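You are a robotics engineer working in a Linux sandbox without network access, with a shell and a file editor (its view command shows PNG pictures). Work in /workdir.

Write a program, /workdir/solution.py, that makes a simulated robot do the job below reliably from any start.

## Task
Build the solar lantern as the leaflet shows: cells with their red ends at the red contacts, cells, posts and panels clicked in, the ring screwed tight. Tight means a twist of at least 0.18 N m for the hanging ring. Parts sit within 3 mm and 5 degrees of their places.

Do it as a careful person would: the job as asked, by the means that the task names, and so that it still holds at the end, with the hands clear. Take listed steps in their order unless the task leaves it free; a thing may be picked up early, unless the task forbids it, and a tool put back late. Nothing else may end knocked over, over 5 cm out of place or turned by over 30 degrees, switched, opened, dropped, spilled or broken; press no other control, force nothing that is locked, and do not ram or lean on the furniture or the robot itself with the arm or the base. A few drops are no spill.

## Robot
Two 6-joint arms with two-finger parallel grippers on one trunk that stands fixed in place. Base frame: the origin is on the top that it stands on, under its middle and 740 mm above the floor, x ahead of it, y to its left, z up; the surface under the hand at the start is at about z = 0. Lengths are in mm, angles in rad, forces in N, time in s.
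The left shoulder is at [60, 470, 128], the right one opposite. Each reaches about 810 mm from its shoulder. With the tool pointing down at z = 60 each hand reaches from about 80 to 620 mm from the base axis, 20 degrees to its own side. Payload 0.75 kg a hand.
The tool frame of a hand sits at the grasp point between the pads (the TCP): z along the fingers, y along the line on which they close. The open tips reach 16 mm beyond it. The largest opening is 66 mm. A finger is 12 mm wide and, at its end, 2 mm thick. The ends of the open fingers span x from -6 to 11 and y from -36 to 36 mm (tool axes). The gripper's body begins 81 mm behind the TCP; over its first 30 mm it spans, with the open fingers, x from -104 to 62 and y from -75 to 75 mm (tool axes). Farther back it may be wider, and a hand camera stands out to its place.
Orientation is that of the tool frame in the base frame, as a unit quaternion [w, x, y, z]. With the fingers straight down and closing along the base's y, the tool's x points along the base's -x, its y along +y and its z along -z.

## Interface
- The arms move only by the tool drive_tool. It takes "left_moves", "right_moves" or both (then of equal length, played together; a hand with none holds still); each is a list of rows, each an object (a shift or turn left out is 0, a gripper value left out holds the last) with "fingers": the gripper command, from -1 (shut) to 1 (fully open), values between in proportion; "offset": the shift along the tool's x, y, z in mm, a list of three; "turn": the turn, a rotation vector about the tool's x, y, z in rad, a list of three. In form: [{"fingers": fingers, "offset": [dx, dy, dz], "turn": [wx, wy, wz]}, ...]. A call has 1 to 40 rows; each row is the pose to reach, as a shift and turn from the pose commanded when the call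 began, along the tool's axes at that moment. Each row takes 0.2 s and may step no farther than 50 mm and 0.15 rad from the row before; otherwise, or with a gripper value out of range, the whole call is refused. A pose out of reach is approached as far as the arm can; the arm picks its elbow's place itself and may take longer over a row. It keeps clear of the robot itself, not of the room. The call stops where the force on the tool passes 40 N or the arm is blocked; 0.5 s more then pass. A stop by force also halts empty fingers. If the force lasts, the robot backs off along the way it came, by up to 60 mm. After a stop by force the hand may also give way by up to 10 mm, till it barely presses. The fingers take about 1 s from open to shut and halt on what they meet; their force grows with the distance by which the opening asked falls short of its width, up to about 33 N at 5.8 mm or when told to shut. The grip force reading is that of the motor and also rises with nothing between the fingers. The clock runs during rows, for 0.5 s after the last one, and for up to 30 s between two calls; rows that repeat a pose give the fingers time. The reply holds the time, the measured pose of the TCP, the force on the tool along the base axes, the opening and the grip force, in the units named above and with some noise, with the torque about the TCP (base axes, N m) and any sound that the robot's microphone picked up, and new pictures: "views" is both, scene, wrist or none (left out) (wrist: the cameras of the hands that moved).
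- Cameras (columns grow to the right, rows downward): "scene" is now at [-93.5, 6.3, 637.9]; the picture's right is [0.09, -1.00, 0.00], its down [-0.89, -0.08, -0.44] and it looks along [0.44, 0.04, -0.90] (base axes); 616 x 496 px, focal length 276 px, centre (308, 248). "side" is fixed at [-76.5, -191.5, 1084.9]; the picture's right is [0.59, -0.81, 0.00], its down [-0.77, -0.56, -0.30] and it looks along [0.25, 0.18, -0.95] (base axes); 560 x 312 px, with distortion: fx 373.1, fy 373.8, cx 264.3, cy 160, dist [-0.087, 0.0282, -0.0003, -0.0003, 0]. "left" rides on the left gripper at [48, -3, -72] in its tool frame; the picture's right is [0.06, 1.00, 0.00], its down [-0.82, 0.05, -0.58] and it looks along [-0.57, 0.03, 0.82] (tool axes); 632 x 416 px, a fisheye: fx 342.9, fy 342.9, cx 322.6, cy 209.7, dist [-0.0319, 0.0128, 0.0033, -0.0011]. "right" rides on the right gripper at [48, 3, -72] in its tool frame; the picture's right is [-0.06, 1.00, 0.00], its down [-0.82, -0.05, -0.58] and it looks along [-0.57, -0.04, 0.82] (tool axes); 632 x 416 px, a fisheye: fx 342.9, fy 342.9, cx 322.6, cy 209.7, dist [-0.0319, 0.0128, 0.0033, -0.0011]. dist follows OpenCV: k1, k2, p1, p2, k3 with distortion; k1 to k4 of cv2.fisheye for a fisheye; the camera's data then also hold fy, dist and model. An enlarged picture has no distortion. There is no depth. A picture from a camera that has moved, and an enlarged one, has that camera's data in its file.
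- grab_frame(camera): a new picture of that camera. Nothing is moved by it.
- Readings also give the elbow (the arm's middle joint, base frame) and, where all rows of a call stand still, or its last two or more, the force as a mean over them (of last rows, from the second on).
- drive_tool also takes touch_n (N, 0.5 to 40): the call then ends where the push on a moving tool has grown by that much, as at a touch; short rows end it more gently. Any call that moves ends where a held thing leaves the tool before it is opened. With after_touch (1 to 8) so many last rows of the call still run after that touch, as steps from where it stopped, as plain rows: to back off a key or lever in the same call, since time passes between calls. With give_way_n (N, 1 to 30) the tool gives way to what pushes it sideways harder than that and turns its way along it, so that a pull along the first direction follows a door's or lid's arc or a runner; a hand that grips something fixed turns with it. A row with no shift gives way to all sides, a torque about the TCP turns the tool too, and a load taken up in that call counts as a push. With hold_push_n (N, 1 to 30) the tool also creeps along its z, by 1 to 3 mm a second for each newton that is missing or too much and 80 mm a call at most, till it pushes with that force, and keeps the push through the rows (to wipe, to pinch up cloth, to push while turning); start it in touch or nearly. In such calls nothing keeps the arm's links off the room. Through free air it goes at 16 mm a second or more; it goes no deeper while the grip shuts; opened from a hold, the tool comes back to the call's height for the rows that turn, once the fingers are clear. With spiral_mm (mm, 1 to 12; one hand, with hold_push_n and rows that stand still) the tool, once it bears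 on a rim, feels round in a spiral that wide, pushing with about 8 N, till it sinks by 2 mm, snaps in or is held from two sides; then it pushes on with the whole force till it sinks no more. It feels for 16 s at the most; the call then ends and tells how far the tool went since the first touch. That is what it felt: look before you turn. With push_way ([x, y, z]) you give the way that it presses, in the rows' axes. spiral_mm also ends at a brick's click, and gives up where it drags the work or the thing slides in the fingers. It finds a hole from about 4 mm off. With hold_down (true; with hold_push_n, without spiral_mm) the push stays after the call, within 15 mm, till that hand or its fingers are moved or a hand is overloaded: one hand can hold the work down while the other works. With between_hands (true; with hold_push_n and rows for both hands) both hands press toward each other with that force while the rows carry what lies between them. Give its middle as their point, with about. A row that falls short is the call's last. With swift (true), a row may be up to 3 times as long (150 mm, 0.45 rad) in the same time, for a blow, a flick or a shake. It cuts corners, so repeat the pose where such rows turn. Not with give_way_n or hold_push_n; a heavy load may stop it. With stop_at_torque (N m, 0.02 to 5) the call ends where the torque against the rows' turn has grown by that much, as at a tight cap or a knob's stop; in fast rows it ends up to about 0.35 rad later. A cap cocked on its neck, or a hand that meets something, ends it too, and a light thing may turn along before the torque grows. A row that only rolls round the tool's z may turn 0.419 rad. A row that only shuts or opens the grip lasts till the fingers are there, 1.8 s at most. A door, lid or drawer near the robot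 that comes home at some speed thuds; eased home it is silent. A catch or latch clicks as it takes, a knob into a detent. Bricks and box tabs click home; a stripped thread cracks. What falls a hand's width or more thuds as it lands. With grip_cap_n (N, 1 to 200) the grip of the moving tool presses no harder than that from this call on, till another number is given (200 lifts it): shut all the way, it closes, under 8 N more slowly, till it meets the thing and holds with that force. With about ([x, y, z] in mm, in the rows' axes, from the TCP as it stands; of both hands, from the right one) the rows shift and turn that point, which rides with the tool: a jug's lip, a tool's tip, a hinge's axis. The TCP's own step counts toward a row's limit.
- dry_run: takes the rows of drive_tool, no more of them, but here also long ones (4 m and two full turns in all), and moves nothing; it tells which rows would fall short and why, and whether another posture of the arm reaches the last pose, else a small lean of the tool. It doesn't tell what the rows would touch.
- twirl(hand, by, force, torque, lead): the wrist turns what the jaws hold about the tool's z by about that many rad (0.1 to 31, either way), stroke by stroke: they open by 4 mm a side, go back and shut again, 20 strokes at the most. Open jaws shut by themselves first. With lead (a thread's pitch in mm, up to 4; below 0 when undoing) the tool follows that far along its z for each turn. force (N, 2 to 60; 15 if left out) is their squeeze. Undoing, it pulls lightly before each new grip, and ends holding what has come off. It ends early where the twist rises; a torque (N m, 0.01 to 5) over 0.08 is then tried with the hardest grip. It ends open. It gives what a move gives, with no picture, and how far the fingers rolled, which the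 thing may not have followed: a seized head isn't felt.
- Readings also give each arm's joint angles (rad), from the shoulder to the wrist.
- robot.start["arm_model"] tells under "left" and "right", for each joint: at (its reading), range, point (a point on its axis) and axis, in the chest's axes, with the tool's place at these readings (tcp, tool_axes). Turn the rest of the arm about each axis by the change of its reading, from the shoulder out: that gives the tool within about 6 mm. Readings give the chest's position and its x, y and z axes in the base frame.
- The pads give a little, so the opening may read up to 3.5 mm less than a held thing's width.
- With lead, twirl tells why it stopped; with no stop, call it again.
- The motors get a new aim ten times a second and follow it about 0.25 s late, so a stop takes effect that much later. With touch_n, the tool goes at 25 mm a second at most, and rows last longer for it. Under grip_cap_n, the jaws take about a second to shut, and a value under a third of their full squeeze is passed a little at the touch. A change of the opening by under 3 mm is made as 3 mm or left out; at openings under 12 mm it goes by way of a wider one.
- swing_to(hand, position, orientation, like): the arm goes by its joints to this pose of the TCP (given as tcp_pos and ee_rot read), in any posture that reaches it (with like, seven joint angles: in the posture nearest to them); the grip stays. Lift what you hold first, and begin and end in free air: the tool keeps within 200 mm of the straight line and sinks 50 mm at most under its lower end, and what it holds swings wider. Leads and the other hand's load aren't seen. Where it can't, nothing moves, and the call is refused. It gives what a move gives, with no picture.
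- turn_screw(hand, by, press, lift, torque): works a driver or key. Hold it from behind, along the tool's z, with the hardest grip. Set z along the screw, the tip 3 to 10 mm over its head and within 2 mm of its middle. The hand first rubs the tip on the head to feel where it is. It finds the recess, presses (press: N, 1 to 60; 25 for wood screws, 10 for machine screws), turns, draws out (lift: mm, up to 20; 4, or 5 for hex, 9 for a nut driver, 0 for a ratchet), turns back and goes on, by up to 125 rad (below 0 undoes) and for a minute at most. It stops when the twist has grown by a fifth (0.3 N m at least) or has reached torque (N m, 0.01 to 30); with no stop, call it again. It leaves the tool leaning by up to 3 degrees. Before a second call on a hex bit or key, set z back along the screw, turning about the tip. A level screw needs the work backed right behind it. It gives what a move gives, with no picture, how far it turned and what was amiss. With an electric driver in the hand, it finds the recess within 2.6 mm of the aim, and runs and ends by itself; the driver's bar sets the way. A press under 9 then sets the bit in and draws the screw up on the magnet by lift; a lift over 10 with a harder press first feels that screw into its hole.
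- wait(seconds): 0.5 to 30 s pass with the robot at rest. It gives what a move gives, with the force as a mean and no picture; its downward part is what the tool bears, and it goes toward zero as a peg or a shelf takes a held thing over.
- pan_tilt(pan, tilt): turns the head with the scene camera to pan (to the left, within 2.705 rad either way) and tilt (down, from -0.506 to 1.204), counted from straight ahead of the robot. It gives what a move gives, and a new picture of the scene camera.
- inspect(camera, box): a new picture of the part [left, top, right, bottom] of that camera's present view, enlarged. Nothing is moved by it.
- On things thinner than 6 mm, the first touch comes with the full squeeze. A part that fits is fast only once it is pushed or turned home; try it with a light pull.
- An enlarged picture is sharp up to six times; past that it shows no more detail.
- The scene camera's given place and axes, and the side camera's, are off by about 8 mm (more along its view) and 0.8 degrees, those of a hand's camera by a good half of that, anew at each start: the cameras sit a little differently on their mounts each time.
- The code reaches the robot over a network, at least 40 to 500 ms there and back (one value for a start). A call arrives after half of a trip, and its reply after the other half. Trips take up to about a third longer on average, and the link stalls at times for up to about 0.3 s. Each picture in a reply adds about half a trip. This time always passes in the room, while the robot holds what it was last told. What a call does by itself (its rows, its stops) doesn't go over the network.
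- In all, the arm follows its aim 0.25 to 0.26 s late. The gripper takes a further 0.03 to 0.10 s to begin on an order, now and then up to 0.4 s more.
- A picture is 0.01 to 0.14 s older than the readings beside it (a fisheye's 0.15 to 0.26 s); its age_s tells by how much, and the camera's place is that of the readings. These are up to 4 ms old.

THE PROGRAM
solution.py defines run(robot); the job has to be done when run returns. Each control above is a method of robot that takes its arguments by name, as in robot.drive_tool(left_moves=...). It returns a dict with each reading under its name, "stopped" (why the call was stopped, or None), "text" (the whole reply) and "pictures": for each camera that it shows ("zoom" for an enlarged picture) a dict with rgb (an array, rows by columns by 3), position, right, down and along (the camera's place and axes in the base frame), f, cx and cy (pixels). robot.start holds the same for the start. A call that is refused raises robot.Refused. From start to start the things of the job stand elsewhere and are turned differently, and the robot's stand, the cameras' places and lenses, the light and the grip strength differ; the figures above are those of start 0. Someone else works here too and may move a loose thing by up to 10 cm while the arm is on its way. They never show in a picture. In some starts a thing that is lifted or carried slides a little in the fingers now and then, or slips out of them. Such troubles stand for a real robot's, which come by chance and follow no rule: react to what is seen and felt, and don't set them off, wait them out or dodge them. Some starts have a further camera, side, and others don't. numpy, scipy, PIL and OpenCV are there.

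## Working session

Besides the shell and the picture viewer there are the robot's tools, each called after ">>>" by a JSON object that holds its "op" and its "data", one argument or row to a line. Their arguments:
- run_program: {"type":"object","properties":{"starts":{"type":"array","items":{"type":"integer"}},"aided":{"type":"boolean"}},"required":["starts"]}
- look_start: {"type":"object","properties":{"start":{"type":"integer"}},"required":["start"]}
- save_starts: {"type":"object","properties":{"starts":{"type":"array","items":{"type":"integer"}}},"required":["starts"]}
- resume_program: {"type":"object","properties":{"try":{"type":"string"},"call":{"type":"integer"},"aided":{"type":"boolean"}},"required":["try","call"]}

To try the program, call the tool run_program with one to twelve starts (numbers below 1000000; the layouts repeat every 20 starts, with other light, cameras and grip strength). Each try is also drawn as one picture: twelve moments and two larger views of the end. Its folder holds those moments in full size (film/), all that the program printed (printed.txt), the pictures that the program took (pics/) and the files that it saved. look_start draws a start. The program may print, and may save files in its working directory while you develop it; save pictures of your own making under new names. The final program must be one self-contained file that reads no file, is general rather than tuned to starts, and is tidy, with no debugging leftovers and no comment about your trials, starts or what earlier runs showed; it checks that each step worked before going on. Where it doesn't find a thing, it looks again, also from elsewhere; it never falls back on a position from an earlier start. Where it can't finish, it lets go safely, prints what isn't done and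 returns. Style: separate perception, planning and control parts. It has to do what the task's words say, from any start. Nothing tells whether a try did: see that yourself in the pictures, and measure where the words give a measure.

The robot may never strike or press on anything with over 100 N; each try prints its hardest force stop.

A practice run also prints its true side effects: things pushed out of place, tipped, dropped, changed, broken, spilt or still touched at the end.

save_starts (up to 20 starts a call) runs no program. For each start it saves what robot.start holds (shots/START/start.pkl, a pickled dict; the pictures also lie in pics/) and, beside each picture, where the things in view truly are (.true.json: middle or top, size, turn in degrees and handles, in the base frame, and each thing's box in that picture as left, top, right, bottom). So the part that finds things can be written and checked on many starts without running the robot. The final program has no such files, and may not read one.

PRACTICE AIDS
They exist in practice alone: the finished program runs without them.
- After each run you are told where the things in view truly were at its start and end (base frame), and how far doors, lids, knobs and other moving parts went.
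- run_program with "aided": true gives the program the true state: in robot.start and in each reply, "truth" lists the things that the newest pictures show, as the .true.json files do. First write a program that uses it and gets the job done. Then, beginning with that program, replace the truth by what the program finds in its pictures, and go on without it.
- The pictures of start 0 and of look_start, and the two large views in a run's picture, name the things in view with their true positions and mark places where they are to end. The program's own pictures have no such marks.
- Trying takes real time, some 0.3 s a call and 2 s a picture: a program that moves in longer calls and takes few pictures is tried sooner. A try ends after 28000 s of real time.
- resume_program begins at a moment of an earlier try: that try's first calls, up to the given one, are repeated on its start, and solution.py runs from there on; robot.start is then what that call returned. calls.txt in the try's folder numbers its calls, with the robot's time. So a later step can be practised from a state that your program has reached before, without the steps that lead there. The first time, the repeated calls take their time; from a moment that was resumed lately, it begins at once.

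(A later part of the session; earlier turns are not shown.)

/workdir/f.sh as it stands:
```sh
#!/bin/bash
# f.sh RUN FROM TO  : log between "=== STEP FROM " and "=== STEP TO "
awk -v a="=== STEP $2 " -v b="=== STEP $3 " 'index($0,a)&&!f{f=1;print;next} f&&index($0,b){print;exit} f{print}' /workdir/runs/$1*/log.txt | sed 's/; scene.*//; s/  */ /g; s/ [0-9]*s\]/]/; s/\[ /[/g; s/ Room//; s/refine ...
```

```bash
cd /workdir; ls; wc -l src/*; cat src/h_job.py
```

```text
base0.py
build.py
dev.py
ds
e1.py
e2.py
e3.py
e4.py
e5.py
e6.py
ed.py
f.sh
jl.py
lg.sh
log.txt
mont.py
off.py
old
ov.py
p0.txt
p1.txt
pic.py
pics
runs
shots
solution.py
src
src_bak_036
src_bak_037
src_bak_038
src_bak_039
src_bak_042
src_bak_044
start0
t_60.py
t_a.py
t_body.py
t_c.py
t_cal.py
t_col.py
t_col2.py
t_col3.py
t_cs.py
t_dim.py
t_f2.py
t_f3.py
t_f4.py
t_find.py
t_finger.py
t_grip.py
t_j.py
t_l.py
t_leaf.py
t_ly.py
t_m.py
t_mod.py
t_n.py
t_pl2.py
t_pl3.py
t_pl4.py
t_plan.py
t_route.py
t_se.py
t_sl.py
t_st.py
t_tip.py
t_tr.py
t_tw.py
t_why.py
v
x_body.py
x_cal.py
x_drop.py
x_job.py
x_pd.py
x_t.py
x_tiles.py
z_dev.py
   223 src/a_geom.py
   241 src/b_kit.py
   383 src/c_track.py
   262 src/d_find.py
   470 src/e_kin.py
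   228 src/f_arm.py
   325 src/g_bench.py
   445 src/h_job.py
  2577 total


# ---------------------------------------------------------------- the job

PATIENCE = 10           # setbacks in a row before the job is given up
TIGHT = 0.28            # N m more than it takes to run the ring down
PITCH = 1.0             # mm a turn
FIRMEST = 33.0          # N, short of the force at which the arm stops itself
PROBES = [np.zeros(3)] * 2 + [rot_z(a) @ [r, 0, 0] for r in (0.8, 1.5) for a in (0, 180, 90, -90)]


@contextlib.contextmanager
def noting(hand, goal):
    """Keep in mind a pose that a hand fails to get to."""
    try:
        yield
    except Setback:
        hand.failures.append(goal)
        raise


class Builder:
    """Takes the leaflet's steps in turn, and picks up the thread after a setback."""

    def __init__(self, bench):
        self.bench = bench
        self.done = self.setbacks = self.probes = 0
        self.unheard = 0    # clicks that are still owed after all pressing
        self.twists = []

    def build(self):
        while self.done < len(STEPS) and self.setbacks < PATIENCE:
            try:
                if self.setbacks:
                    self.recover()
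                if not self.bench.ready:
                    self.bench.prepare(self.setbacks)
                self.install(*STEPS[self.done])
                self.done, self.setbacks, self.probes = self.done + 1, 0, 0
            except Setback as setback:
                print(f"Step {self.done + 1}: {setback}.")
                self.setbacks += 1

    def finish(self):
        """Set down whatever is still held, and clear the hands."""
        for hand in self.bench.hands:
            for action in (self.put_away, self.withdraw, self.bench.park):
                with contextlib.suppress(Setback):
                    action(hand)

    def recover(self):
        bench = self.bench
        for hand in bench.hands:
            part = hand.load
            if part and part.kind in PANES:
                if self.setbacks % 2:
                    self.square_up(hand)
            elif part and (part is bench.base or self.setbacks % 3 == 0):
                self.put_away(hand)
            if not hand.load:
                self.withdraw(hand)
                bench.park(hand)
            elif self.setbacks > 1 or part.kind in PANES:
                with contextlib.suppress(Setback):
                    self.draw_out(hand)
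                    bench.park(hand)
        if bench.ready:
            bench.find_lantern()
            if not any(hand.load for hand in bench.hands):
                bench.survey()
                bench.check_seat(*STEPS[self.done])

    def withdraw(self, hand):
        """Back an empty hand away from whatever it is close to."""
        arm = self.bench.arms[hand]
        if not hand.load and self.bench.room(hand).clearance(hand.pieces(hand.tool.pose)) < 12:
            arm.jaws(hand.width + 6)
            with contextlib.suppress(Setback):
                arm.slide(backed(hand.tool.pose, 30))

    def put_away(self, hand):
        """Set a held part down on the bare work top."""
        bench, part = self.bench, hand.load
        if part is bench.base:
            self.set_down(hand, flat(*part.pose.p[:2], BASE.rest, part.pose.yaw))
        elif part:
            self.carry(hand, self.resting_place(hand))

    def resting_place(self, hand):
        self.draw_out(hand)
        place = plan_rest(hand, self.bench.room(hand), self.bench.spots(hand.load))
        if not place:
            raise Setback(f"there is no room to set the {hand.load.kind.name} down")
        return place

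    def square_up(self, hand):
        """Stand a held pane on the work top and ease the grip, so that it settles upright between the fingers."""
        arm, pane = self.bench.arms[hand], hand.load
        hand.pinch.local = PINCH
        place = self.resting_place(hand)
        arm.travel(self.bench.room(hand), place.raised(30) @ hand.grip)
        arm.slide(place.raised(3) @ hand.grip, 5.0, free=False)
        arm.jaws(pane.kind.width + 5)
        arm.settle(place @ hand.grip, FINGERTIP)
        arm.jaws(0)
        pane.place(flat(*pane.pose.p[:2], 0, pane.pose.yaw))
        arm.slide(hand.tool.pose.raised(15))

    def install(self, kind, seat):
        bench = self.bench
        part = bench.seated(kind, seat)
        if not part:
            hand = next((hand for hand in bench.hands if hand.load), None) or self.fetch(kind, seat)
            part = hand.load
            self.fasten(hand, self.insert(hand, seat))
        elif kind is RING and not self.tight():
            self.fasten(self.regrip(part), part.local)
        self.secure(part)

    def stand_lantern(self):
        """Set the lantern where both hands reach it with ease."""
        bench, base = self.bench, self.bench.base
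        stand = plan_stand(base, bench.surroundings(base) + bench.trays)
        if gap(stand, base.pose)[0] < 12 or bench.lantern([ROOF]):
            return
        hand = bench.nearest_hand(base.pose.p)
        room = Room([body for body in bench.fixtures + bench.parts if body is not base])
        grasp = plan_grasp(hand, room, base, ways_to_take(hand, room, base, BASE.grips), stand, 0)
        if grasp:
            self.grasp(base, grasp)
            arm = bench.arms[hand]
            arm.slide(hand.tool.pose.raised(9), free=False)
            arm.slide(stand.raised(9) @ hand.grip, 6.0, free=False)
            self.set_down(hand, stand)
            views = [bench.look(hand, corners_of([base])), bench.scene.view(corners_of([base]))]
            bench.fit_lantern([(view, bench.lantern()) for view in views], 6.0, {})

    def fetch(self, kind, seat):
        """Take up a part, in a grip that serves to fit it. Returns the hand."""
        bench = self.bench
        self.stand_lantern()
        if not bench.loose(kind):
            bench.search(kind)
        part = min(bench.loose(kind), key=lambda part: abs(part.pose.p[1]))
        if bench.lost.pop(kind, None) is not None and kind not in PANES:
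            bench.examine(part)
        for _ in range(3):
            situation = bench.hands, Room(bench.surroundings(part)), part, bench.base.pose @ seat
            grasp = plan_fitting(*situation)
            if grasp:
                self.take(part, grasp)
                return grasp.hand
            detour = plan_detour(*situation, bench.spots(part)) or plan_turn(*situation, bench.spots(part))
            if not detour:
                break
            self.take(part, detour)
            self.carry(detour.hand, detour.put)
        bench.forget_failures()
        bench.lose(part)
        if self.setbacks and kind not in PANES:
            self.drag(part)
        raise Setback(f"there is no way to take the {kind.name} to its seat")

    def regrip(self, part):
        """Take hold of a part where it sits. Returns the hand."""
        bench = self.bench
        grasp = plan_fitting(bench.hands, Room(bench.surroundings(part)), part, part.pose)
        if not grasp:
            raise Setback(f"there is no way to take hold of the {part.kind.name}")
        self.grasp(part, grasp)
        return grasp.hand

    def grasp(self, part, grasp):
        bench, hand, kind = self.bench, grasp.hand, part.kind
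        arm = bench.arms[hand]
        bench.make_way(hand)
        part.local = part.local @ grasp.take
        for _ in range(3):
            with noting(hand, part.pose @ grasp.grip):
                arm.travel(bench.room(hand), backed(part.pose @ grasp.grip, 45))
            arm.jaws(widest(hand, Room(bench.lantern()), kind.width + 12))
            if bench.locate(hand, part) < 10:
                break
        goal = part.pose @ grasp.grip
        with noting(hand, goal):
            if ease(hand, Room(bench.surroundings(part)), taking(kind, goal), 2.0) < 0:
                raise Setback(f"the {kind.name} can't be taken as planned")
            arm.jaws(kind.width + 12)
            arm.slide(backed(goal, 20))
            arm.settle(goal, FINGERTIP)
        grip = grasp.grip.nudged(goal.twist_to(hand.tool.pose) * [1, 0, 1, 0, 1, 0])
        if not max(kind.width - 5, 0.5) < arm.jaws(0) < kind.width + 2:
            bench.snags.append(Body(snag_shape(), hand.tool.pose))
            raise Setback(f"the grip missed the {kind.name}")
        hand.hold(part, grip)
        bench.forget_failures()

    def take(self, part, grasp):
        self.grasp(part, grasp)
        for pose in way_out(grasp.hand, part):
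            self.bench.arms[grasp.hand].slide(pose)
        self.draw_out(grasp.hand)
        if part.kind not in PANES:
            self.bench.check_grip(grasp.hand)

    def draw_out(self, hand):
        """Lift a held part straight up till it is clear of everything, as far as the arm reaches."""
        lifts = [hand.tool.pose.raised(rise) for rise in range(headroom(self.bench.room(hand), hand.load), 0, -5)]
        highest = next(filter(hand.reaches, lifts), None)
        if highest:
            self.bench.arms[hand].slide(highest, free=False)

    def carry(self, hand, place):
        self.bench.arms[hand].travel(self.bench.room(hand), place.raised(10) @ hand.grip)
        self.set_down(hand, place)

    def set_down(self, hand, place):
        arm = self.bench.arms[hand]
        arm.slide(place.raised(3) @ hand.grip, free=False)
        arm.slide(place.raised(-3) @ hand.grip, free=False)
        arm.relax()
        self.let_go(hand, None, Pose([*hand.load.pose.p[:2], place.p[2]], place.R))

    def let_go(self, hand, parent, local):
        arm, part = self.bench.arms[hand], hand.load
        arm.jaws(part.kind.width + (12 if parent is None else SLACK if part.kind.width > 10 else 8))
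        hand.load, part.parent, part.local = None, parent, local
        arm.slide(backed(hand.tool.pose, next((way for way in (40, 30) if hand.reaches(backed(hand.tool.pose, way))), 20)))
        arm.jaws(part.kind.width + 25)

    def insert(self, hand, seat):
        """Bring the held part down into its seat. Returns the seat, turned as the part lies in it."""
        bench, kind = self.bench, hand.load.kind
        self.draw_out(hand)
        place = plan_approach(hand, bench.room(hand), bench.base.pose @ seat)
        if not place:
            raise Setback(f"the {kind.name} can't be fitted as it is held")
        seat = bench.base.pose.inv() @ place
        bench.arms[hand].travel(bench.room(hand), self.over(hand, seat, kind.entry + kind.hover))
        if not any(self.enter(hand, seat) for _ in range(3)):
            raise Setback(f"the {kind.name} doesn't enter")
        if not any(self.lower(hand, seat) for _ in range(3)):
            raise Setback(f"the {kind.name} doesn't go home")
        return seat

    def over(self, hand, seat, height):
        """The tool's pose that holds its part so high over a seat."""
        return (self.bench.base.pose @ seat).raised(height) @ hand.grip

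    def height(self, hand, seat):
        """How high the held part is over a seat."""
        return hand.load.pose.p[2] - (self.bench.base.pose @ seat).p[2]

    def size_up(self, hand, seat):
        """From over its seat, see how the part lies in the fingers and where the lantern stands."""
        bench, kind = self.bench, hand.load.kind
        if kind in PANES:
            # Beside the lantern, the pane's lower end shows against the bare work top.
            arm, room, outward = bench.arms[hand], bench.room(hand), bench.base.pose.R @ seat.p * [1, 1, 0]
            beside = [hand.tool.pose.shifted(way) for way in (32 * unit(outward), -2 * outward - 40 * unit(outward))]
            route = next(filter(None, (plan_route(hand, room, pose) for pose in beside)), None)
            if route:
                arm.go(route)
            bench.check_pane(hand)
            arm.travel(room, self.over(hand, seat, kind.entry + kind.hover))
        else:
            bench.check_grip(hand)
        bench.sight(hand, 3.0, grip_too=kind not in PANES)

    def enter(self, hand, seat):
        """Aim the held part just over where it meets the lantern, and dip it. Returns whether it went in."""
        bench, kind = self.bench, hand.load.kind
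        arm, probe = bench.arms[hand], PROBES[self.probes % len(PROBES)]

        def aim():
            return self.over(hand, seat, kind.entry).shifted(probe), hand.grip.inv().p

        def entered():
            return kind is PANEL or kind.entry - self.height(hand, seat) > (2.8 if kind in (CELL, POST, RING) else 3.9)

        self.size_up(hand, seat)
        for _ in range(3):
            arm.hover(*aim(), 11)
            arm.dip(*aim(), 7)
            if bench.sight(hand, 1.0) < 2.5:
                break
        arm.dip(*aim(), 3.5)
        self.probes += 1
        for depth in (4.5, 7):
            arm.dip(*aim(), -depth)
            if entered():
                return True
        if kind in ON_THE_ROD:
            arm.stir(hand.grip.inv().p, 2.2)
            if entered():
                return True
        arm.slide(hand.tool.pose.raised(kind.entry + kind.hover - self.height(hand, seat)), free=False)
        return False

    def lower(self, hand, seat):
        """Take a part that has entered down to its seat. Returns whether it got there."""
        arm, kind = self.bench.arms[hand], hand.load.kind
        # A pane is let go just short of its seat, since pushing it there would lever the posts.
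        last = 4 if kind in PANES else -3
        stages = [kind.entry - depth for depth in (12, 35, 70) if 20 < kind.entry - depth < self.height(hand, seat)]
        for height in stages + [10] * (kind.entry > 15):
            arm.slide(self.over(hand, seat, height), free=False)
            if self.height(hand, seat) > height + 6:
                raise Setback(f"the {kind.name} sticks")
        if kind in (DECK, ROOF):
            self.bench.check_grip(hand)
            self.bench.sight(hand, 1.5)
        arm.slide(self.over(hand, seat, last), free=False)
        self.bench.sight(hand, 1.5)
        arm.relax()
        return self.height(hand, seat) < kind.proud

    def fasten(self, hand, seat):
        """Click or screw the held part in, as it needs, and let go of it."""
        bench, part = self.bench, hand.load
        try:
            if part.kind is RING:
                self.screw(hand)
            elif part.kind in (CELL, POST) and bench.link.clicks <= self.clicks_due():
                self.press_home(hand, hand.grip.inv().p, part.kind.click)
        finally:
            if hand.load:
                pose = bench.base.pose.inv() @ part.pose
                self.let_go(hand, bench.base, flat(0, 0, pose.p[2], pose.yaw) if part.kind is RING else seat)

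    def clicks_due(self):
        return sum(part.kind.click > 0 for part in self.bench.lantern()) - self.unheard

    def press_home(self, hand, point, hardest):
        """Press ever harder till a click is heard."""
        arm, link = self.bench.arms[hand], self.bench.link
        start, snaps, drift = hand.tool.pose(point), link.snaps, np.zeros(2)
        for force in np.arange(6, hardest + 1, 4):
            felt = arm.press(force, point, -1.5 * drift)
            drift = (hand.tool.pose(point) - start)[:2]
            if link.snaps > snaps or felt > FIRMEST or np.linalg.norm(drift) > 4:
                break
        arm.relax()

    def secure(self, latest):
        """If a click is owed, press on the fits till it is heard; the part that was put in last comes first."""
        bench, link = self.bench, self.bench.link
        fits = [part for part in bench.lantern() if part is latest and part.kind.click or part.kind is POST]
        for part in sorted(fits, key=lambda part: np.linalg.norm(part.centre - latest.centre)) * 2:
            if link.clicks < self.clicks_due():
                self.push(part)
        if link.clicks < self.clicks_due() and latest.kind.click and self.setbacks < 4:
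            latest.attach(None)
            raise Setback(f"the {latest.kind.name} doesn't click")
        self.unheard += self.clicks_due() - link.clicks

    def push(self, part):
        """Press on a part, or on what covers it, with the shut fingertips."""
        bench = self.bench
        hand = self.touch(summit(bench.lantern(), part.centre))
        if hand:
            if bench.link.clicks < self.clicks_due():
                self.press_home(hand, FINGERTIP, part.kind.click)
            bench.arms[hand].slide(hand.tool.pose.raised(25))

    def drag(self, part):
        """Draw a part that lies in a tight corner into the open, with the shut fingertips on it or in its hollow."""
        bench = self.bench
        middle = part.pose(HOOP) if part.kind is RING else part.centre
        point = summit([part], middle)
        if point is None:
            point = np.r_[middle[:2], corners_of([part])[:, 2].min() + 3]
        for way in ways_to_drag(part, bench.surroundings(part) + bench.trays)[:4]:
            hand = self.touch(point, way)
            if hand:
                bench.arms[hand].drag(way)
                bench.arms[hand].slide(hand.tool.pose.raised(25))
                return

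    def touch(self, point, way=np.zeros(3)):
        """Set the shut fingertips of a hand on a point, with room to go some way from there. Returns the hand, or None."""
        bench = self.bench
        for hand in sorted(bench.hands, key=lambda hand: np.linalg.norm(hand.tool.pose.p - point)):
            arm = bench.arms[hand]
            bench.make_way(hand)
            arm.jaws(0)
            pose = plan_push(hand, bench.room(hand), point, way)
            if pose:
                arm.travel(bench.room(hand), pose.raised(20))
                arm.settle(pose.raised(5), FINGERTIP)
                arm.slide(pose.raised(-2), free=False)
                return hand
        return None

    def rise(self):
        """By how much the ring's twist has grown over what it takes to run it down."""
        return self.twists[-1] - np.median(self.twists) if self.twists else 0.0

    def tight(self):
        return self.rise() > TIGHT

    def screw(self, hand):
        """Run the ring down, half a turn to a stroke, and tighten it while pressing the lantern to the work top."""
        arm, start = self.bench.arms[hand], hand.load.pose.p[2]
        turned = bearing = pressed = 0.0
        while not self.tight():
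            if turned > 9 * 2 * np.pi or bearing > 2.4:
                raise Setback("the ring doesn't get tight")
            if arm.roll_left() < 0.1:
                self.wind_back(hand, start - PITCH * turned / (2 * np.pi))
                pressed = 0.0
            force, step = (12 + 4 * min(self.setbacks, 3), 0.3) if self.rise() > 0.08 else (4, 0.8)
            if force > pressed:
                arm.press(force, hand.grip.inv().p)
                pressed = force
            step = min(step, arm.roll_left())
            self.twists.append(arm.roll(step, pause=5))
            turned, bearing = turned + step, (bearing + step) * (self.rise() > 0.12)
        arm.relax()
        self.bench.find_lantern()

    def wind_back(self, hand, height):
        """Open, turn back by half a turn, and take the ring again, upright over the lantern's axis."""
        bench, arm, ring = self.bench, self.bench.arms[hand], hand.load
        arm.relax()
        arm.jaws(50)
        arm.roll(-np.pi)
        bench.follow_lantern()
        place = flat(*bench.base.pose.p[:2], height, ring.pose.yaw)
        hand.hold(ring, RING.grips[0])
        arm.settle(place @ hand.grip, FINGERTIP)
        arm.jaws(0)


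def run(robot):
    builder = Builder(Bench(robot))
    builder.build()
    builder.finish()
    undone = [kind.name for kind, _ in STEPS[builder.done:]]
    if undone:
        print("Not done: " + ", ".join(undone) + ".")
    if builder.unheard > 0:
        print(f"{builder.unheard} of the click fits did not take.")
    if not undone and builder.unheard <= 0:
        print("The lantern is built.")
```

```bash
cd /workdir; cat src/g_bench.py
```

```text
# ---------------------------------------------------------------- the bench: what stands where

HEAD_POSES = [(0, 1.15), (0.15, 1.05), (-0.15, 1.2)]
# Camera's side (from the direction of reach), tilt and distance of the looks that calibrate an arm.
CALIBRATION_LOOKS = [(180, 0, 300), (140, 25, 280), (90, 15, 250), (50, -20, 260), (-20, -45, 240), (-70, -15, 250),
                     (-110, 20, 250), (-170, 30, 250)]
SCENE_PLAY = spread(0.7, 1, 0.02, 0.03)     # how far the scene camera may disagree with a hand's
SURE = 0.45     # the share of an outline that a picture has to bear out


def in_grip(kind, slide=1.5, yaw=1.5):
    """How far a part may lie between the fingers from where it is believed to lie."""
    return np.r_[slide, 0.4, slide, np.radians([1.0, 1.8 * slide * kind.swing, yaw])]


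class Bench:
    """The robot's knowledge of the work top, and the looks that keep it true."""

    def __init__(self, robot):
        self.link = Link(robot)
        self.hands = self.link.hands
        self.arms = {hand: Arm(self.link, hand) for hand in self.hands}
        self.eyes = {hand: Camera(self.link, hand.side, hand.camera) for hand in self.hands}
        self.fixtures = [Body(foot_shape(), Pose(hand.foot)) for hand in self.hands] + [Body(mast_shape())]
        self.scene = self.calibration = self.base = None
        self.parts, self.trays, self.ready = [], [], False
        self.snags = []     # where the fingers have met something unseen
        self.lost = {}      # for a kind of part, where one was last believed to be

    def everything(self):
        return self.fixtures + self.parts + [body for hand in self.hands for body in hand.bodies]

    def lantern(self, kinds=None):
        return [part for part in self.parts if self.base in part.chain() and (kinds is None or part.kind in kinds)]

    def loose(self, kind=None):
        return [part for part in self.parts if part.parent is None and part is not self.base and kind in (None, part.kind)]

    def seated(self, kind, seat):
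        """The part that sits in a seat, or None."""
        return next((part for part in self.lantern([kind]) if np.linalg.norm((part.local.p - seat.p)[:2]) < 1), None)

    def missing(self):
        """The kinds of the parts that are yet to be found."""
        missing = [kind for kind, _ in STEPS]
        for part in self.parts:
            if part.kind in missing:
                missing.remove(part.kind)
        return missing

    def surroundings(self, part):
        """All that stands on the work top, but for one part and what it bears."""
        return [body for body in self.fixtures + self.parts + self.snags if part not in body.chain()]

    def forget_failures(self):
        self.snags = []
        for hand in self.hands:
            hand.failures = []

    def spots(self, part):
        return bare_spots(part, self.surroundings(part) + self.trays)

    def room(self, hand):
        return Room([body for body in self.everything() if hand.tool not in body.chain()])

    def park(self, hand):
        place = hand.foot * [0, 0.9, 0] + [340, 0, 240]
        if np.linalg.norm(hand.tool.pose.p - place) > 40:
            self.arms[hand].travel(self.room(hand), Pose(place, hand_down(hand.azimuth(place) + 180)))

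    def make_way(self, hand):
        for other in self.hands:
            if other is not hand:
                self.park(other)

    def look(self, hand, points=None, margin=12):
        """A picture by a hand's camera, once the arm has come to rest."""
        self.link.call("wait", seconds=0.5)
        return self.eyes[hand].view(points, margin)

    def tiles(self):
        """Enlarged pictures by the scene camera that cover the work top."""
        return [self.scene.view(np.vstack([oblong((-40, 340), (y - 170, y + 170), z) for z in (0, 100)]), 0)
                for y in (-250, 0, 250)]

    def prepare(self, attempt):
        """Calibrate the cameras and the arms on the larger parts, and find the rest."""
        self.make_way(None)
        pan, tilt = HEAD_POSES[attempt % len(HEAD_POSES)]
        picture = self.link.call("pan_tilt", pan=pan, tilt=tilt)["pictures"]["scene"]
        self.scene = Camera(self.link, "scene", Body(local=camera_pose(picture)))
        self.calibration = Calibration(self.hands, self.scene.body)
        self.parts, self.fixtures = [], self.fixtures[:3]
        self.scene.balance([200, 0, 0], self.everything())
        self.parts = find_parts(self.tiles(), [BASE, DECK, ROOF], self.everything(), doubt=12)
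        self.base = next((part for part in self.parts if part.kind is BASE), None)
        if not self.base:
            raise Setback("the base is not in sight")
        for part in self.parts:
            self.calibration.add(None, self.scene.view(corners_of([part])), part, self.everything())
        self.calibration.solve()
        leaflet = find_parts([self.scene.view()], [LEAFLET], self.everything(), doubt=4)
        if not leaflet and attempt < len(HEAD_POSES):
            raise Setback("the leaflet is not in sight")
        self.fixtures += leaflet
        for hand in self.hands:
            self.calibrate(hand, attempt)
        tiles = self.tiles()
        for part in self.parts:
            if not self.still_there(tiles, part):
                raise Setback(f"the {part.kind.name} moved while the arms were calibrated")
        self.parts += find_parts(tiles, self.missing(), self.everything())
        sides = [[part for part in self.loose() if part.pose.p[1] * side > 0] for side in SIDES]
        self.trays = [tray_under(parts) for parts in sides if parts]
        self.ready = True

    def calibrate(self, hand, attempt):
        Fit({hand.camera: spread(4, 4, 0.3, 0.3)}, hand.bodies).acquire(self.look(hand), hand.fingers, 40, play=3)
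        self.calibration.add_fingers(hand)
        sure = max(SURE, 0.64 - 0.04 * attempt)
        for look in np.roll(CALIBRATION_LOOKS, -attempt, axis=0):
            self.take_bearing(hand, self.base, sure, *look)
        for part in self.loose():
            if abs(part.pose.p[1] - hand.foot[1]) < 350:
                self.take_bearing(hand, part, sure, -150, -10, 220)
        self.park(hand)
        misses = [miss for s, miss in zip(self.calibration.sightings, self.calibration.solve()) if s.hand is hand]
        if len(misses) < 5 or np.median(misses) > 3:
            raise Setback(f"the {hand.side} arm's sightings don't agree")

    def take_bearing(self, hand, landmark, sure, yaw, tilt, distance):
        """Add a hand's look at a landmark to the calibration, if the hand can get there."""
        point = landmark.pose([0, 0, 45])
        route = plan_route(hand, self.room(hand), gaze(hand, point, hand.azimuth(point) + yaw, tilt, distance))
        if not route or not self.arms[hand].attempt(route):
            return
        known = sum(s.hand is hand for s in self.calibration.sightings)
        if known == 0:
            self.eyes[hand].balance(point, self.everything())
        placed = landmark.local
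        if known < 3:
            Fit({hand.tool: spread(25, 25, 4, 4)}, self.everything()).acquire(self.look(hand), [landmark], 110, tries=5)
            landmark.place(hand.pose_at(hand.q) @ hand.tool.pose.inv() @ landmark.pose)
            hand.update(hand.q, hand.width)
        view = self.look(hand, corners_of([landmark]), 20)
        fit = Fit({landmark: spread(4, 4, 0.7, 1)}, self.everything()).refine([(view, [landmark])], 4.0)
        seen = fit.support()[0] > sure
        if seen:
            self.calibration.add(hand, view, landmark, self.everything())
        landmark.local = placed
        if seen and self.calibration.solve().max() > 6:
            self.calibration.sightings.pop()
            self.calibration.solve()

    def track(self, views, bodies, frame, near, far, reach, variants=()):
        """Fit a frame near where it is believed to be, or up to reach mm off if that suits the pictures clearly better.

        Returns how well the first picture bears it out."""
        searches = [(near, ())] + [(far, (view, bodies, reach * view.scale(bodies[0]), variants, 2)) for view in views]
        searches.append((near, (views[0], bodies, 6 * views[0].scale(bodies[0]), (), 2, 1.2)))
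        best, share, found = -1.0, 0.0, frame.local
        for deviations, search in searches:
            fit = Fit({frame: deviations, self.scene.body: SCENE_PLAY}, self.everything())
            if search:
                fit.acquire(*search)
            fit.refine([(view, bodies) for view in views], 1.0 if search else 1.7 * near[:3].max())
            merit, support = sum(fit.merit(view) for view in views), fit.support(view=views[0])[0]
            if merit > best + 0.06 and not (search and fit.strain() > (8 if support > 0.9 > 2 * share else 3.5)):
                best, share, found = merit, support, frame.local
            fit.restore(fit.priors)
            if share > 0.93:
                break
        frame.local = found
        return share

    def watch(self, hand, part, margin):
        """Pictures of a part by a hand's camera and by the scene camera."""
        return [self.look(hand, corners_of([part]), margin), self.scene.view(corners_of([part]), 15)]

    def locate(self, hand, part, lean=3):
        """Fit a part that the hand is about to take, and that may lean by some degrees. Returns how far off it was."""
        believed = part.local
        near, far = standing(part, 2.4, 0.4, 4), standing(part, 12, *((0.8, 12) if part.kind in PANES else (3 + lean, 12, lean)))
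        if self.track(self.watch(hand, part, 35), [part], part, near, far, 20) < 0.55:
            part.local = believed
            if part in self.loose():
                self.lose(part)
            raise Setback(f"the {part.kind.name} is not where it was seen")
        return gap(believed, part.local)[0]

    def check_grip(self, hand):
        """Fit the part in a hand."""
        believed, kind = hand.pinch.local, hand.load.kind
        swings = [(hand.pinch, np.radians([0, 0, 0, 0, angle * kind.swing, 0])) for angle in (-14, -7, 7, 14)]
        if self.track(self.watch(hand, hand.load, 30), [hand.load], hand.pinch, in_grip(kind), in_grip(kind, 5, 3), 10, swings) < 0.35:
            hand.pinch.local = believed
            raise Setback(f"the {kind.name} is not seen in the fingers")

    def check_pane(self, hand):
        """Fit the pane in a hand: first across its plane, then within it."""
        believed, pane = hand.pinch.local, hand.load
        view = self.look(hand, corners_of([pane]), 45)

        def across(play):
            return Fit({hand.pinch: in_grip(pane.kind) * [0.01, 1, 0.01, 1, 0.01, 1]}, self.everything()).refine([(view, [pane])], play)

        across(2.5)
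        match_ends(view, pane, hand.pinch)
        if across(1.0).support()[0] < SURE and self.in_scene(pane) < 0.6:
            hand.pinch.local = believed
            raise Setback(f"the {pane.kind.name} is not seen in the fingers")

    def in_scene(self, part):
        """How well the scene camera bears out a part's place."""
        fit = Fit({self.scene.body: SCENE_PLAY}, self.everything()).refine([(self.scene.view(corners_of([part]), 15), [part])], 2.0)
        fit.restore(fit.priors)
        return fit.support()[0]

    def sight(self, hand, play, grip_too=False):
        """Fit the lantern under the part that a hand holds, by that hand's camera and the scene camera.

        Returns by how much that changes the place of the part over the lantern."""
        marks, before = self.lantern(hand.load.kind.marks), self.base.pose.inv() @ hand.load.pose
        bodies = marks + [hand.load]
        points = corners_of(bodies)
        near = points[np.linalg.norm(points - hand.load.pose.p, axis=1) < 70]
        sights = [(self.look(hand, near, 25), bodies if grip_too else marks), (self.scene.view(points), bodies)]
        self.fit_lantern(sights, play, {hand.pinch: in_grip(hand.load.kind) / 2} if grip_too else {})
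        return gap(before, self.base.pose.inv() @ hand.load.pose)[0]

    def fit_lantern(self, sights, play, free):
        """Fit the lantern, along with other free frames."""
        self.base.local, mount = flat(*self.base.pose.p[:2], BASE.rest, self.base.pose.yaw), self.scene.body.local
        frames = {self.base: spread(play, 0.5, 0.15, play / 2), self.scene.body: SCENE_PLAY, **free}
        fit = Fit(frames, self.everything())
        for reach in (play, play + 3):
            if fit.refine(sights, reach).support(self.lantern())[0] >= SURE:
                self.scene.body.local = mount
                return
            fit.restore(fit.priors)
        raise Setback("the lantern is not where it was seen")

    def follow_lantern(self):
        """Fit the lantern by the scene camera, if it has crept by no more than a few millimetres."""
        bodies = self.lantern()
        with contextlib.suppress(Setback):
            self.fit_lantern([(self.scene.view(corners_of(bodies), 20), bodies)], 4.0, {})

    def find_lantern(self):
        """Fit the lantern by the scene camera, though it may have been shifted or turned."""
        bodies, believed = self.lantern(), self.base.local
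        view = self.scene.view(corners_of(bodies), 50)
        turned = yaw_variants(self.base, range(-40, 41, 10))
        if self.track([view], bodies, self.base, spread(2.4, 0.5, 0.15, 2), spread(70, 0.5, 0.15, 25), 115, turned) < SURE:
            self.base.local = believed
            raise Setback("the lantern is not in sight")

    def still_there(self, tiles, part):
        placed = part.local
        there = confirm(facing(tiles, part), part, self.everything()) > 0.35 and gap(placed, part.local)[0] < 5
        part.local = placed
        return there

    def lose(self, part):
        self.parts.remove(part)
        self.lost[part.kind] = part.centre * [1, 1, 0]

    def survey(self):
        """Find the loose parts that have gone astray."""
        views = self.tiles()
        for part in [part for part in self.loose() if not self.still_there(views, part)]:
            self.lose(part)
        views += [self.scene.view(self.lost[kind] + circle(110, 0)) for kind in set(self.missing()) & set(self.lost)]
        self.parts += find_parts(views, self.missing(), self.everything(), astray=True)

    def check_seat(self, kind, seat):
        """A part that is missing may have dropped into its seat, or nearly so."""
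        if kind not in self.missing() or self.seated(kind, seat):
            return
        place = self.base.pose @ seat
        view = self.scene.view(place(kind.shape.vertices), 20)
        trials = [Part(kind, place @ flat(0, 0, 0, yaw)) for yaw in range(0, max(kind.period, 1), 10)]
        match, part = max(((confirm(view, part, self.everything(), 2), part) for part in trials), key=lambda entry: entry[0])
        if match > 0.55 and np.linalg.norm(part.pose.p - place.p) < 8:
            self.parts.append(part)
            turn = (place.inv() @ part.pose).yaw
            if kind is RING or abs(wrap(turn, max(kind.period, 1))) < 3:
                part.parent, part.local = self.base, seat @ flat(0, 0, 0, turn * (kind is RING))

    def peer_at(self, hand, point):
        """Bring a hand's camera over a point. Returns whether it got there."""
        self.make_way(hand)
        self.arms[hand].jaws(WIDEST)
        poses = (gaze(hand, point, hand.azimuth(point) + yaw, tilt, 250) for yaw, tilt in ((180, 0), (180, 25), (90, 0), (-90, 0)))
        route = next(filter(None, (plan_route(hand, self.room(hand), pose) for pose in poses)), None)
        return bool(route) and self.arms[hand].attempt(route)

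    def nearest_hand(self, point):
        return min(self.hands, key=lambda hand: np.linalg.norm(hand.foot - point))

    def examine(self, part):
        """Take a close look at how a stray part lies."""
        hand = self.nearest_hand(part.centre)
        if not self.peer_at(hand, part.centre):
            return
        self.locate(hand, part, 10)
        if part.toppled:
            view, middle = self.look(hand, corners_of([part]), 25), Pose(part.centre)
            others = [body for body in self.everything() if body is not part]
            ways = [Part(part.kind, middle @ flat(0, 0, 0, yaw) @ middle.inv() @ part.pose) for yaw in (0, 180)]
            part.local = max(ways, key=lambda way: confirm(view, way, others, 2, 2)).local

    def search(self, kind):
        """Look over the work top with the hands' cameras till a loose part of this kind is found."""
        points = [np.array([x, y, 0]) for x in (80, 230) for y in (-330, -190, -60, 60, 190, 330)]
        last = self.lost.get(kind, points[0])
        for point in sorted(points + [last], key=lambda point: np.linalg.norm(point - last)):
            hand = self.nearest_hand(point)
            if self.peer_at(hand, point):
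                self.parts += find_parts([self.look(hand)], self.missing(), self.everything(), astray=True)
            if self.loose(kind):
                return
        raise Setback(f"no {kind.name} is to be found")
```

```bash
cd /workdir; W=220 ./f.sh 045_start90 0 3 | head -120
```

```text
[89] === STEP 0 call 89 real 301 setbacks 0
[89] > install cell (0.0,21.0,14.6 y0.0 l0.0)
[89] > fetch cell (0.0,21.0,14.6 y0.0 l0.0)
[89] > grasp base Grasp
[90] < travel (212.6,52.6,206.0 y81.7 l180.0) miss [-0.13 0.6 0.64][-0.03 0.06 0.31] F[-1.7 7.8 -2.5] w65.9
[91] > locate left base
[94] track base [53, 54] 0.78/1080 0.82/1071 | 0.78/1085 0.82/1069 | 0.78/1083 0.82/1076 | 0.77/1072 0.82/1075 => 0.2 0.3 0.4 |0.2 -0.1 0.0
[94] < locate 0.50 
[96] < slide (212.2,52.6,181.4 y81.8 l179.8) miss [0.09 1.14 1.15][0.09 -0.08 0.01] F[3.7 -10.3 2.9] w17.8
[97] < slide (212.3,52.6,161.4 y81.8 l179.8) miss [0.04 0.52 0.56][0.13 -0.06 -0.03] F[1. -1.1 3.3] w17.8
[99] < slide (212.3,53.6,170.3 y81.8 l179.7) miss [-0.31 0.61 -1.85][0.38 0.04 -0.05] F[-0.9 1.4 -7.7] w5.1
[100] < slide (204.8,23.5,170.6 y81.7 l179.9) 6.00 miss [0.04 1.01 -4.3 ][0.74 -0.04 -0.3 ] F[-3.1 10.9 -5.8] w5.1
[100] > set_down left (205.0,25.0,1.0 y-53.3 l0.0)
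[101] < slide (204.8,23.5,164.6 y81.7 l179.9) miss [0.62 0.89 -2.42][0.52 0.15 -0.11] F[2.7 -10.8 -0.4] w5.1
[102] < slide (204.8,23.5,158.6 y81.7 l179.9) miss [-0.18 1.49 2.51][0.06 0.03 -0.05] F[3.9 -9.9 3.9] w5.1
[103] < relax F[1.5 -3.8 1.4] w5.1
[103] > let_go left None (204.6,26.6,1.0 y-53.3 l0.0)
[105] < slide (204.8,25.3,201.3 y81.7 l179.7) miss [0.32 0.55 -0.72][-0.04 -0.13 0.02] F[-3.8 9.6 -4.7] w18.1
[109] R [55, 56] base 0.80/2528 ; base 1.1 0.6 0.3 |0.2 -0.1 0.3
[109] > take cell Grasp
[109] > grasp cell Grasp
[110] < travel (56.6,194.6,72.7 y89.9 l157.1) miss [-0.23 0.47 -0.58][0.07 0.04 -0.22] F[-0.1 -1.3 2.7] w31.1
[111] > locate left cell
[114] track cell [57, 58] 0.99/340 0.89/31 => 2.3 -0.8 0.2 |-0.1 -0.3 -0.1
[114] < locate 2.42 
[116] < slide (55.8,202.2,50.0 y89.8 l157.4) miss [0.39 0. 0.82][0.23 -0.05 -0.11] F[1. -0.3 3.5] w30.0
[117] < slide (55.8,209.9,31.5 y89.8 l157.4) miss [0.19 0.29 0.18][0.1 -0.04 0.05] F[0.8 -1.3 2. ] w30.0
[119] < slide (55.9,210.5,56.3 y89.8 l157.2) miss [0.16 0.54 0.8 ][0.39 -0.11 0. ] F[0.8 0.1 -5.7] w16.7
[119] > check_grip left
[122] track cell [59, 60] 0.98/293 1.00/19 => -0.4 0.2 -0.1 |0.1 0.3 -0.1
[122] < fetch left 
[122] > insert left (0.0,21.0,14.6 y0.0 l0.0)
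[123] < travel (233.4,25.2,51.7 y125.3 l157.1) miss [2.67 0.69 -0.2 ][0.04 -0.18 0.14] F[1.1 -1.1 2.5] w16.7 load(1.1,23.6,38.4 y0.1 l3.8)
[123] > enter left (-0.0,21.0,14.6 y-0.0 l4.0)
[123] > size_up left (-0.0,21.0,14.6 y-0.0 l4.0)
[123] > check_grip left
[126] track cell [61, 62] 0.89/263 0.89/55 | 0.91/270 0.89/55 | 0.88/263 0.91/57 | 0.90/268 0.89/55 => 0.4 -0.0 -0.5 |-0.0 -0.5 0.4
[129] R [63, 64] base 0.73/1631, cell 0.94/299 ; base 0.9 -0.8 0.6 |-0.2 0.1 -0.0
[130] < slide (234.5,22.1,52.7 y125.5 l157.1) miss [0.94 0.4 0.38][0.39 -0.07 0.08] F[-5.3 13.6 -1.3] w16.7 load(2.3,21.5,40.1 y0.1 l4.1)
[131] < dip (233.7,23.9,41.2 y125.6 l155.9) 7 miss [1.38 -0.45 7.4 ]  F[-4.4 8.2 -0.2] w16.7 load(1.1,21.8,36.0 y-0.2 l4.0)
[134] R [65, 66] base 0.73/1685, cell 0.85/53 ; base 0.2 0.1 0.4 |-0.1 0.1 0.0
[135] < dip (233.8,23.7,41.0 y125.6 l155.8) 3.50 miss [0.08 0.62 2.46]  F[-5. 11.9 -1.1] w16.7 load(-0.5,21.4,31.1 y-0.0 l4.1)
[136] < dip (233.8,23.7,41.0 y125.6 l155.8) -4.50 miss [-0.21 0.37 -5.15]  F[-4.9 8.7 -0.6] w16.7 load(-0.4,21.0,23.4 y-0.3 l4.3)
[136] < enter True 
[136] > lower left (-0.0,21.0,14.6 y-0.0 l4.0)
[137] < slide (233.8,23.7,24.0 y125.6 l155.8) miss [0.1 -0.28 4.15][-0.04 0.32 0.02] F[4.1 -5.4 8.7] w16.7 load(0.3,20.8,15.8 y0.0 l4.3)
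[140] R [67, 68] base 0.71/1518, cell 0.77/40 ; base 0.2 -0.0 0.3 |-0.1 0.1 0.0
[141] < relax F[-5.6 12. -2.8] w16.7 load(-0.2,21.0,16.3 y-0.2 l4.2)
[141] < lower True 
[141] < insert (-0.0,21.0,14.6 y-0.0 l4.0) 
[141] > fasten left (-0.0,21.0,14.6 y-0.0 l4.0)
[141] > press_home left 34
[142] < press int64 9.66 F[1.3 -1.8 9.4] w16.7 load(1.6,20.6,15.2 y-0.1 l4.3)
[143] < press int64 13.26 F[1.6 -1.3 13.1] w16.7 load(1.5,20.6,15.1 y-0.0 l4.4)
[144] < press int64 17.46 F[1.3 -2. 17.3] w16.7 load(1.6,20.5,14.1 y-0.0 l4.4)
[145] < press int64 23.63 F[-1.3 2.1 23.5] w16.7 load(1.7,20.6,14.0 y-0.1 l4.5)
[146] < press int64 26.32 F[-2. 4.8 25.8] w16.7 load(1.8,20.5,14.0 y-0.1 l4.5)
[147] < press int64 30.52 F[0.5 1.1 30.5] w16.7 load(2.3,20.5,13.4 y-0.0 l4.5)
[148] < press int64 35.83 F[1.8 -3.6 35.6] w16.7 load(2.5,20.3,12.7 y0.0 l4.6)
[149] < relax F[-5.6 10.5 -3.7] w16.7 load(2.4,20.5,13.4 y0.0 l4.6)
[149] > let_go left base (-0.0,21.0,14.6 y-0.0 l4.0)
[151] < slide (245.7,9.7,63.0 y125.2 l156.5) miss [-1.23 0.7 0.31][-0.13 -0.15 -0.13] F[-7.7 15.5 -0.6] w20.8
[152] > secure cell
[152] > push cell
[152] > touch
[154] < travel (228.2,36.0,59.8 y67.5 l156.0) miss [0.25 -0.39 0.41][-0.08 0.09 0.06] F[-4.3 8.7 -0.1] w0.0
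[155] < slide (228.2,36.0,44.8 y67.5 l156.0) miss [-0.37 0.38 -1.98][0.41 0.4 0.13] F[1.5 -2.9 2.9] w0.0
[156] < slide (228.2,36.0,44.8 y67.5 l156.0) miss [-0.5 0.89 -0.45][-0.1 0.11 -0.22] F[3. -5.5 -2.8] w0.0
[157] < slide (228.2,36.0,37.8 y67.5 l156.0) miss [-0.72 0.75 1.96][-0.1 0.13 0.01] F[-2.8 3.5 4.6] w0.0
[157] < touch left 
[157] > press_home left 34
[158] < press int64 9.12 F[-2.3 5.1 7.2] w0.0
[159] < press int64 13.77 F[-3.1 6. 12. ] w0.0
[160] < press int64 20.40 F[-2.2 8.3 18.5] w0.0
[161] < press int64 22.21 F[-2.5 7.1 20.9] w0.0
[162] < press int64 28.14 F[1.5 -0.1 28.1] w0.0
[163] < press int64 30.42 F[-1.1 6.5 29.7] w0.0
[164] < press int64 37.61 F[3.7 1.4 37.4] w0.0
[165] < relax F[-2.9 4.3 -1.3] w0.0
[166] < slide (228.8,36.9,64.6 y67.8 l156.1) miss [-0.13 0.48 0.13][0.06 -0.05 0.17] F[0.1 0.3 -4.4] w0.0
[166] > push cell
[166] > touch
[168] < travel (228.2,36.0,59.8 y67.5 l156.0) miss [0.17 -0.17 1.4 ][0.07 -0.13 -0.26] F[-5.5 10.6 -0.2] w0.0
[169] < slide (228.2,36.0,44.8 y67.5 l156.0) miss [-0.78 0.2 -0.24][0.09 0.07 -0.03] F[-1.5 0.1 2.2] w0.0
[170] < slide (228.2,36.0,37.8 y67.5 l156.0) miss [-0.3 -0.54 2.07][-0.21 0.2 -0.14] F[-0.7 2.2 4.3] w0.0
[170] < touch left 
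[170] > press_home left 34
[171] < press int64 9.55 F[-0.8 3.1 9. ] w0.0
[172] < press int64 13.86 F[-1.3 3.3 13.4] w0.0
[173] < press int64 17.98 F[-1.3 3.9 17.5] w0.0
[174] < press int64 21.91 F[-2.2 7.4 20.5] w0.0
[175] < press int64 27.29 F[0.5 2.2 27.2] w0.0
[176] < press int64 33.55 F[-1. 5.4 33.1] w0.0
[177] < relax F[-2.1 4.9 0.5] w0.0
[178] < slide (228.7,35.6,64.6 y67.6 l155.5) miss [-0.23 0.79 -0.18][-0.02 -0.18 -0.31] F[-0.4 1.2 -5.1] w0.0
[178] ! secure the cell doesn't click
[178] ! install the cell doesn't click
[178] === STEP 0r1 call 178
[178] > recover
[178] > withdraw left
[180] < slide (240.7,36.2,92.3 y67.3 l155.6) miss [-0.46 -0.3 0.37][-0.15 0.25 -0.1 ] F[-1.2 1. -4.8] w5.9
[181] < travel (340.0,422.9,240.0 y170.5 l180.0) miss [0.8 -0.45 -0.96][-0.17 0.2 0.18] F[5.2 -1.5 2.4] w5.9
[181] > withdraw right
[181] > find_lantern
[182] track base [69] 0.82/553 | 0.81/549 | 0.82/554 => 1.0 -1.1 0.1 |0.0 -0.1 -0.5
[182] > survey
[185] confirm deck 0.94
[185] confirm roof 0.66
[185] confirm wide pane 0.96
[185] confirm narrow pane 0.94
[185] confirm solar panel 0.95
[185] confirm narrow pane 0.95
[185] confirm wide pane 0.93
[185] confirm solar panel 0.90
[185] confirm seal 0.80
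[185] confirm ring 0.77
[185] confirm cell 0.75
[185] confirm cell 0.85
[185] confirm mirror cone 0.74
[185] confirm post 0.64
```

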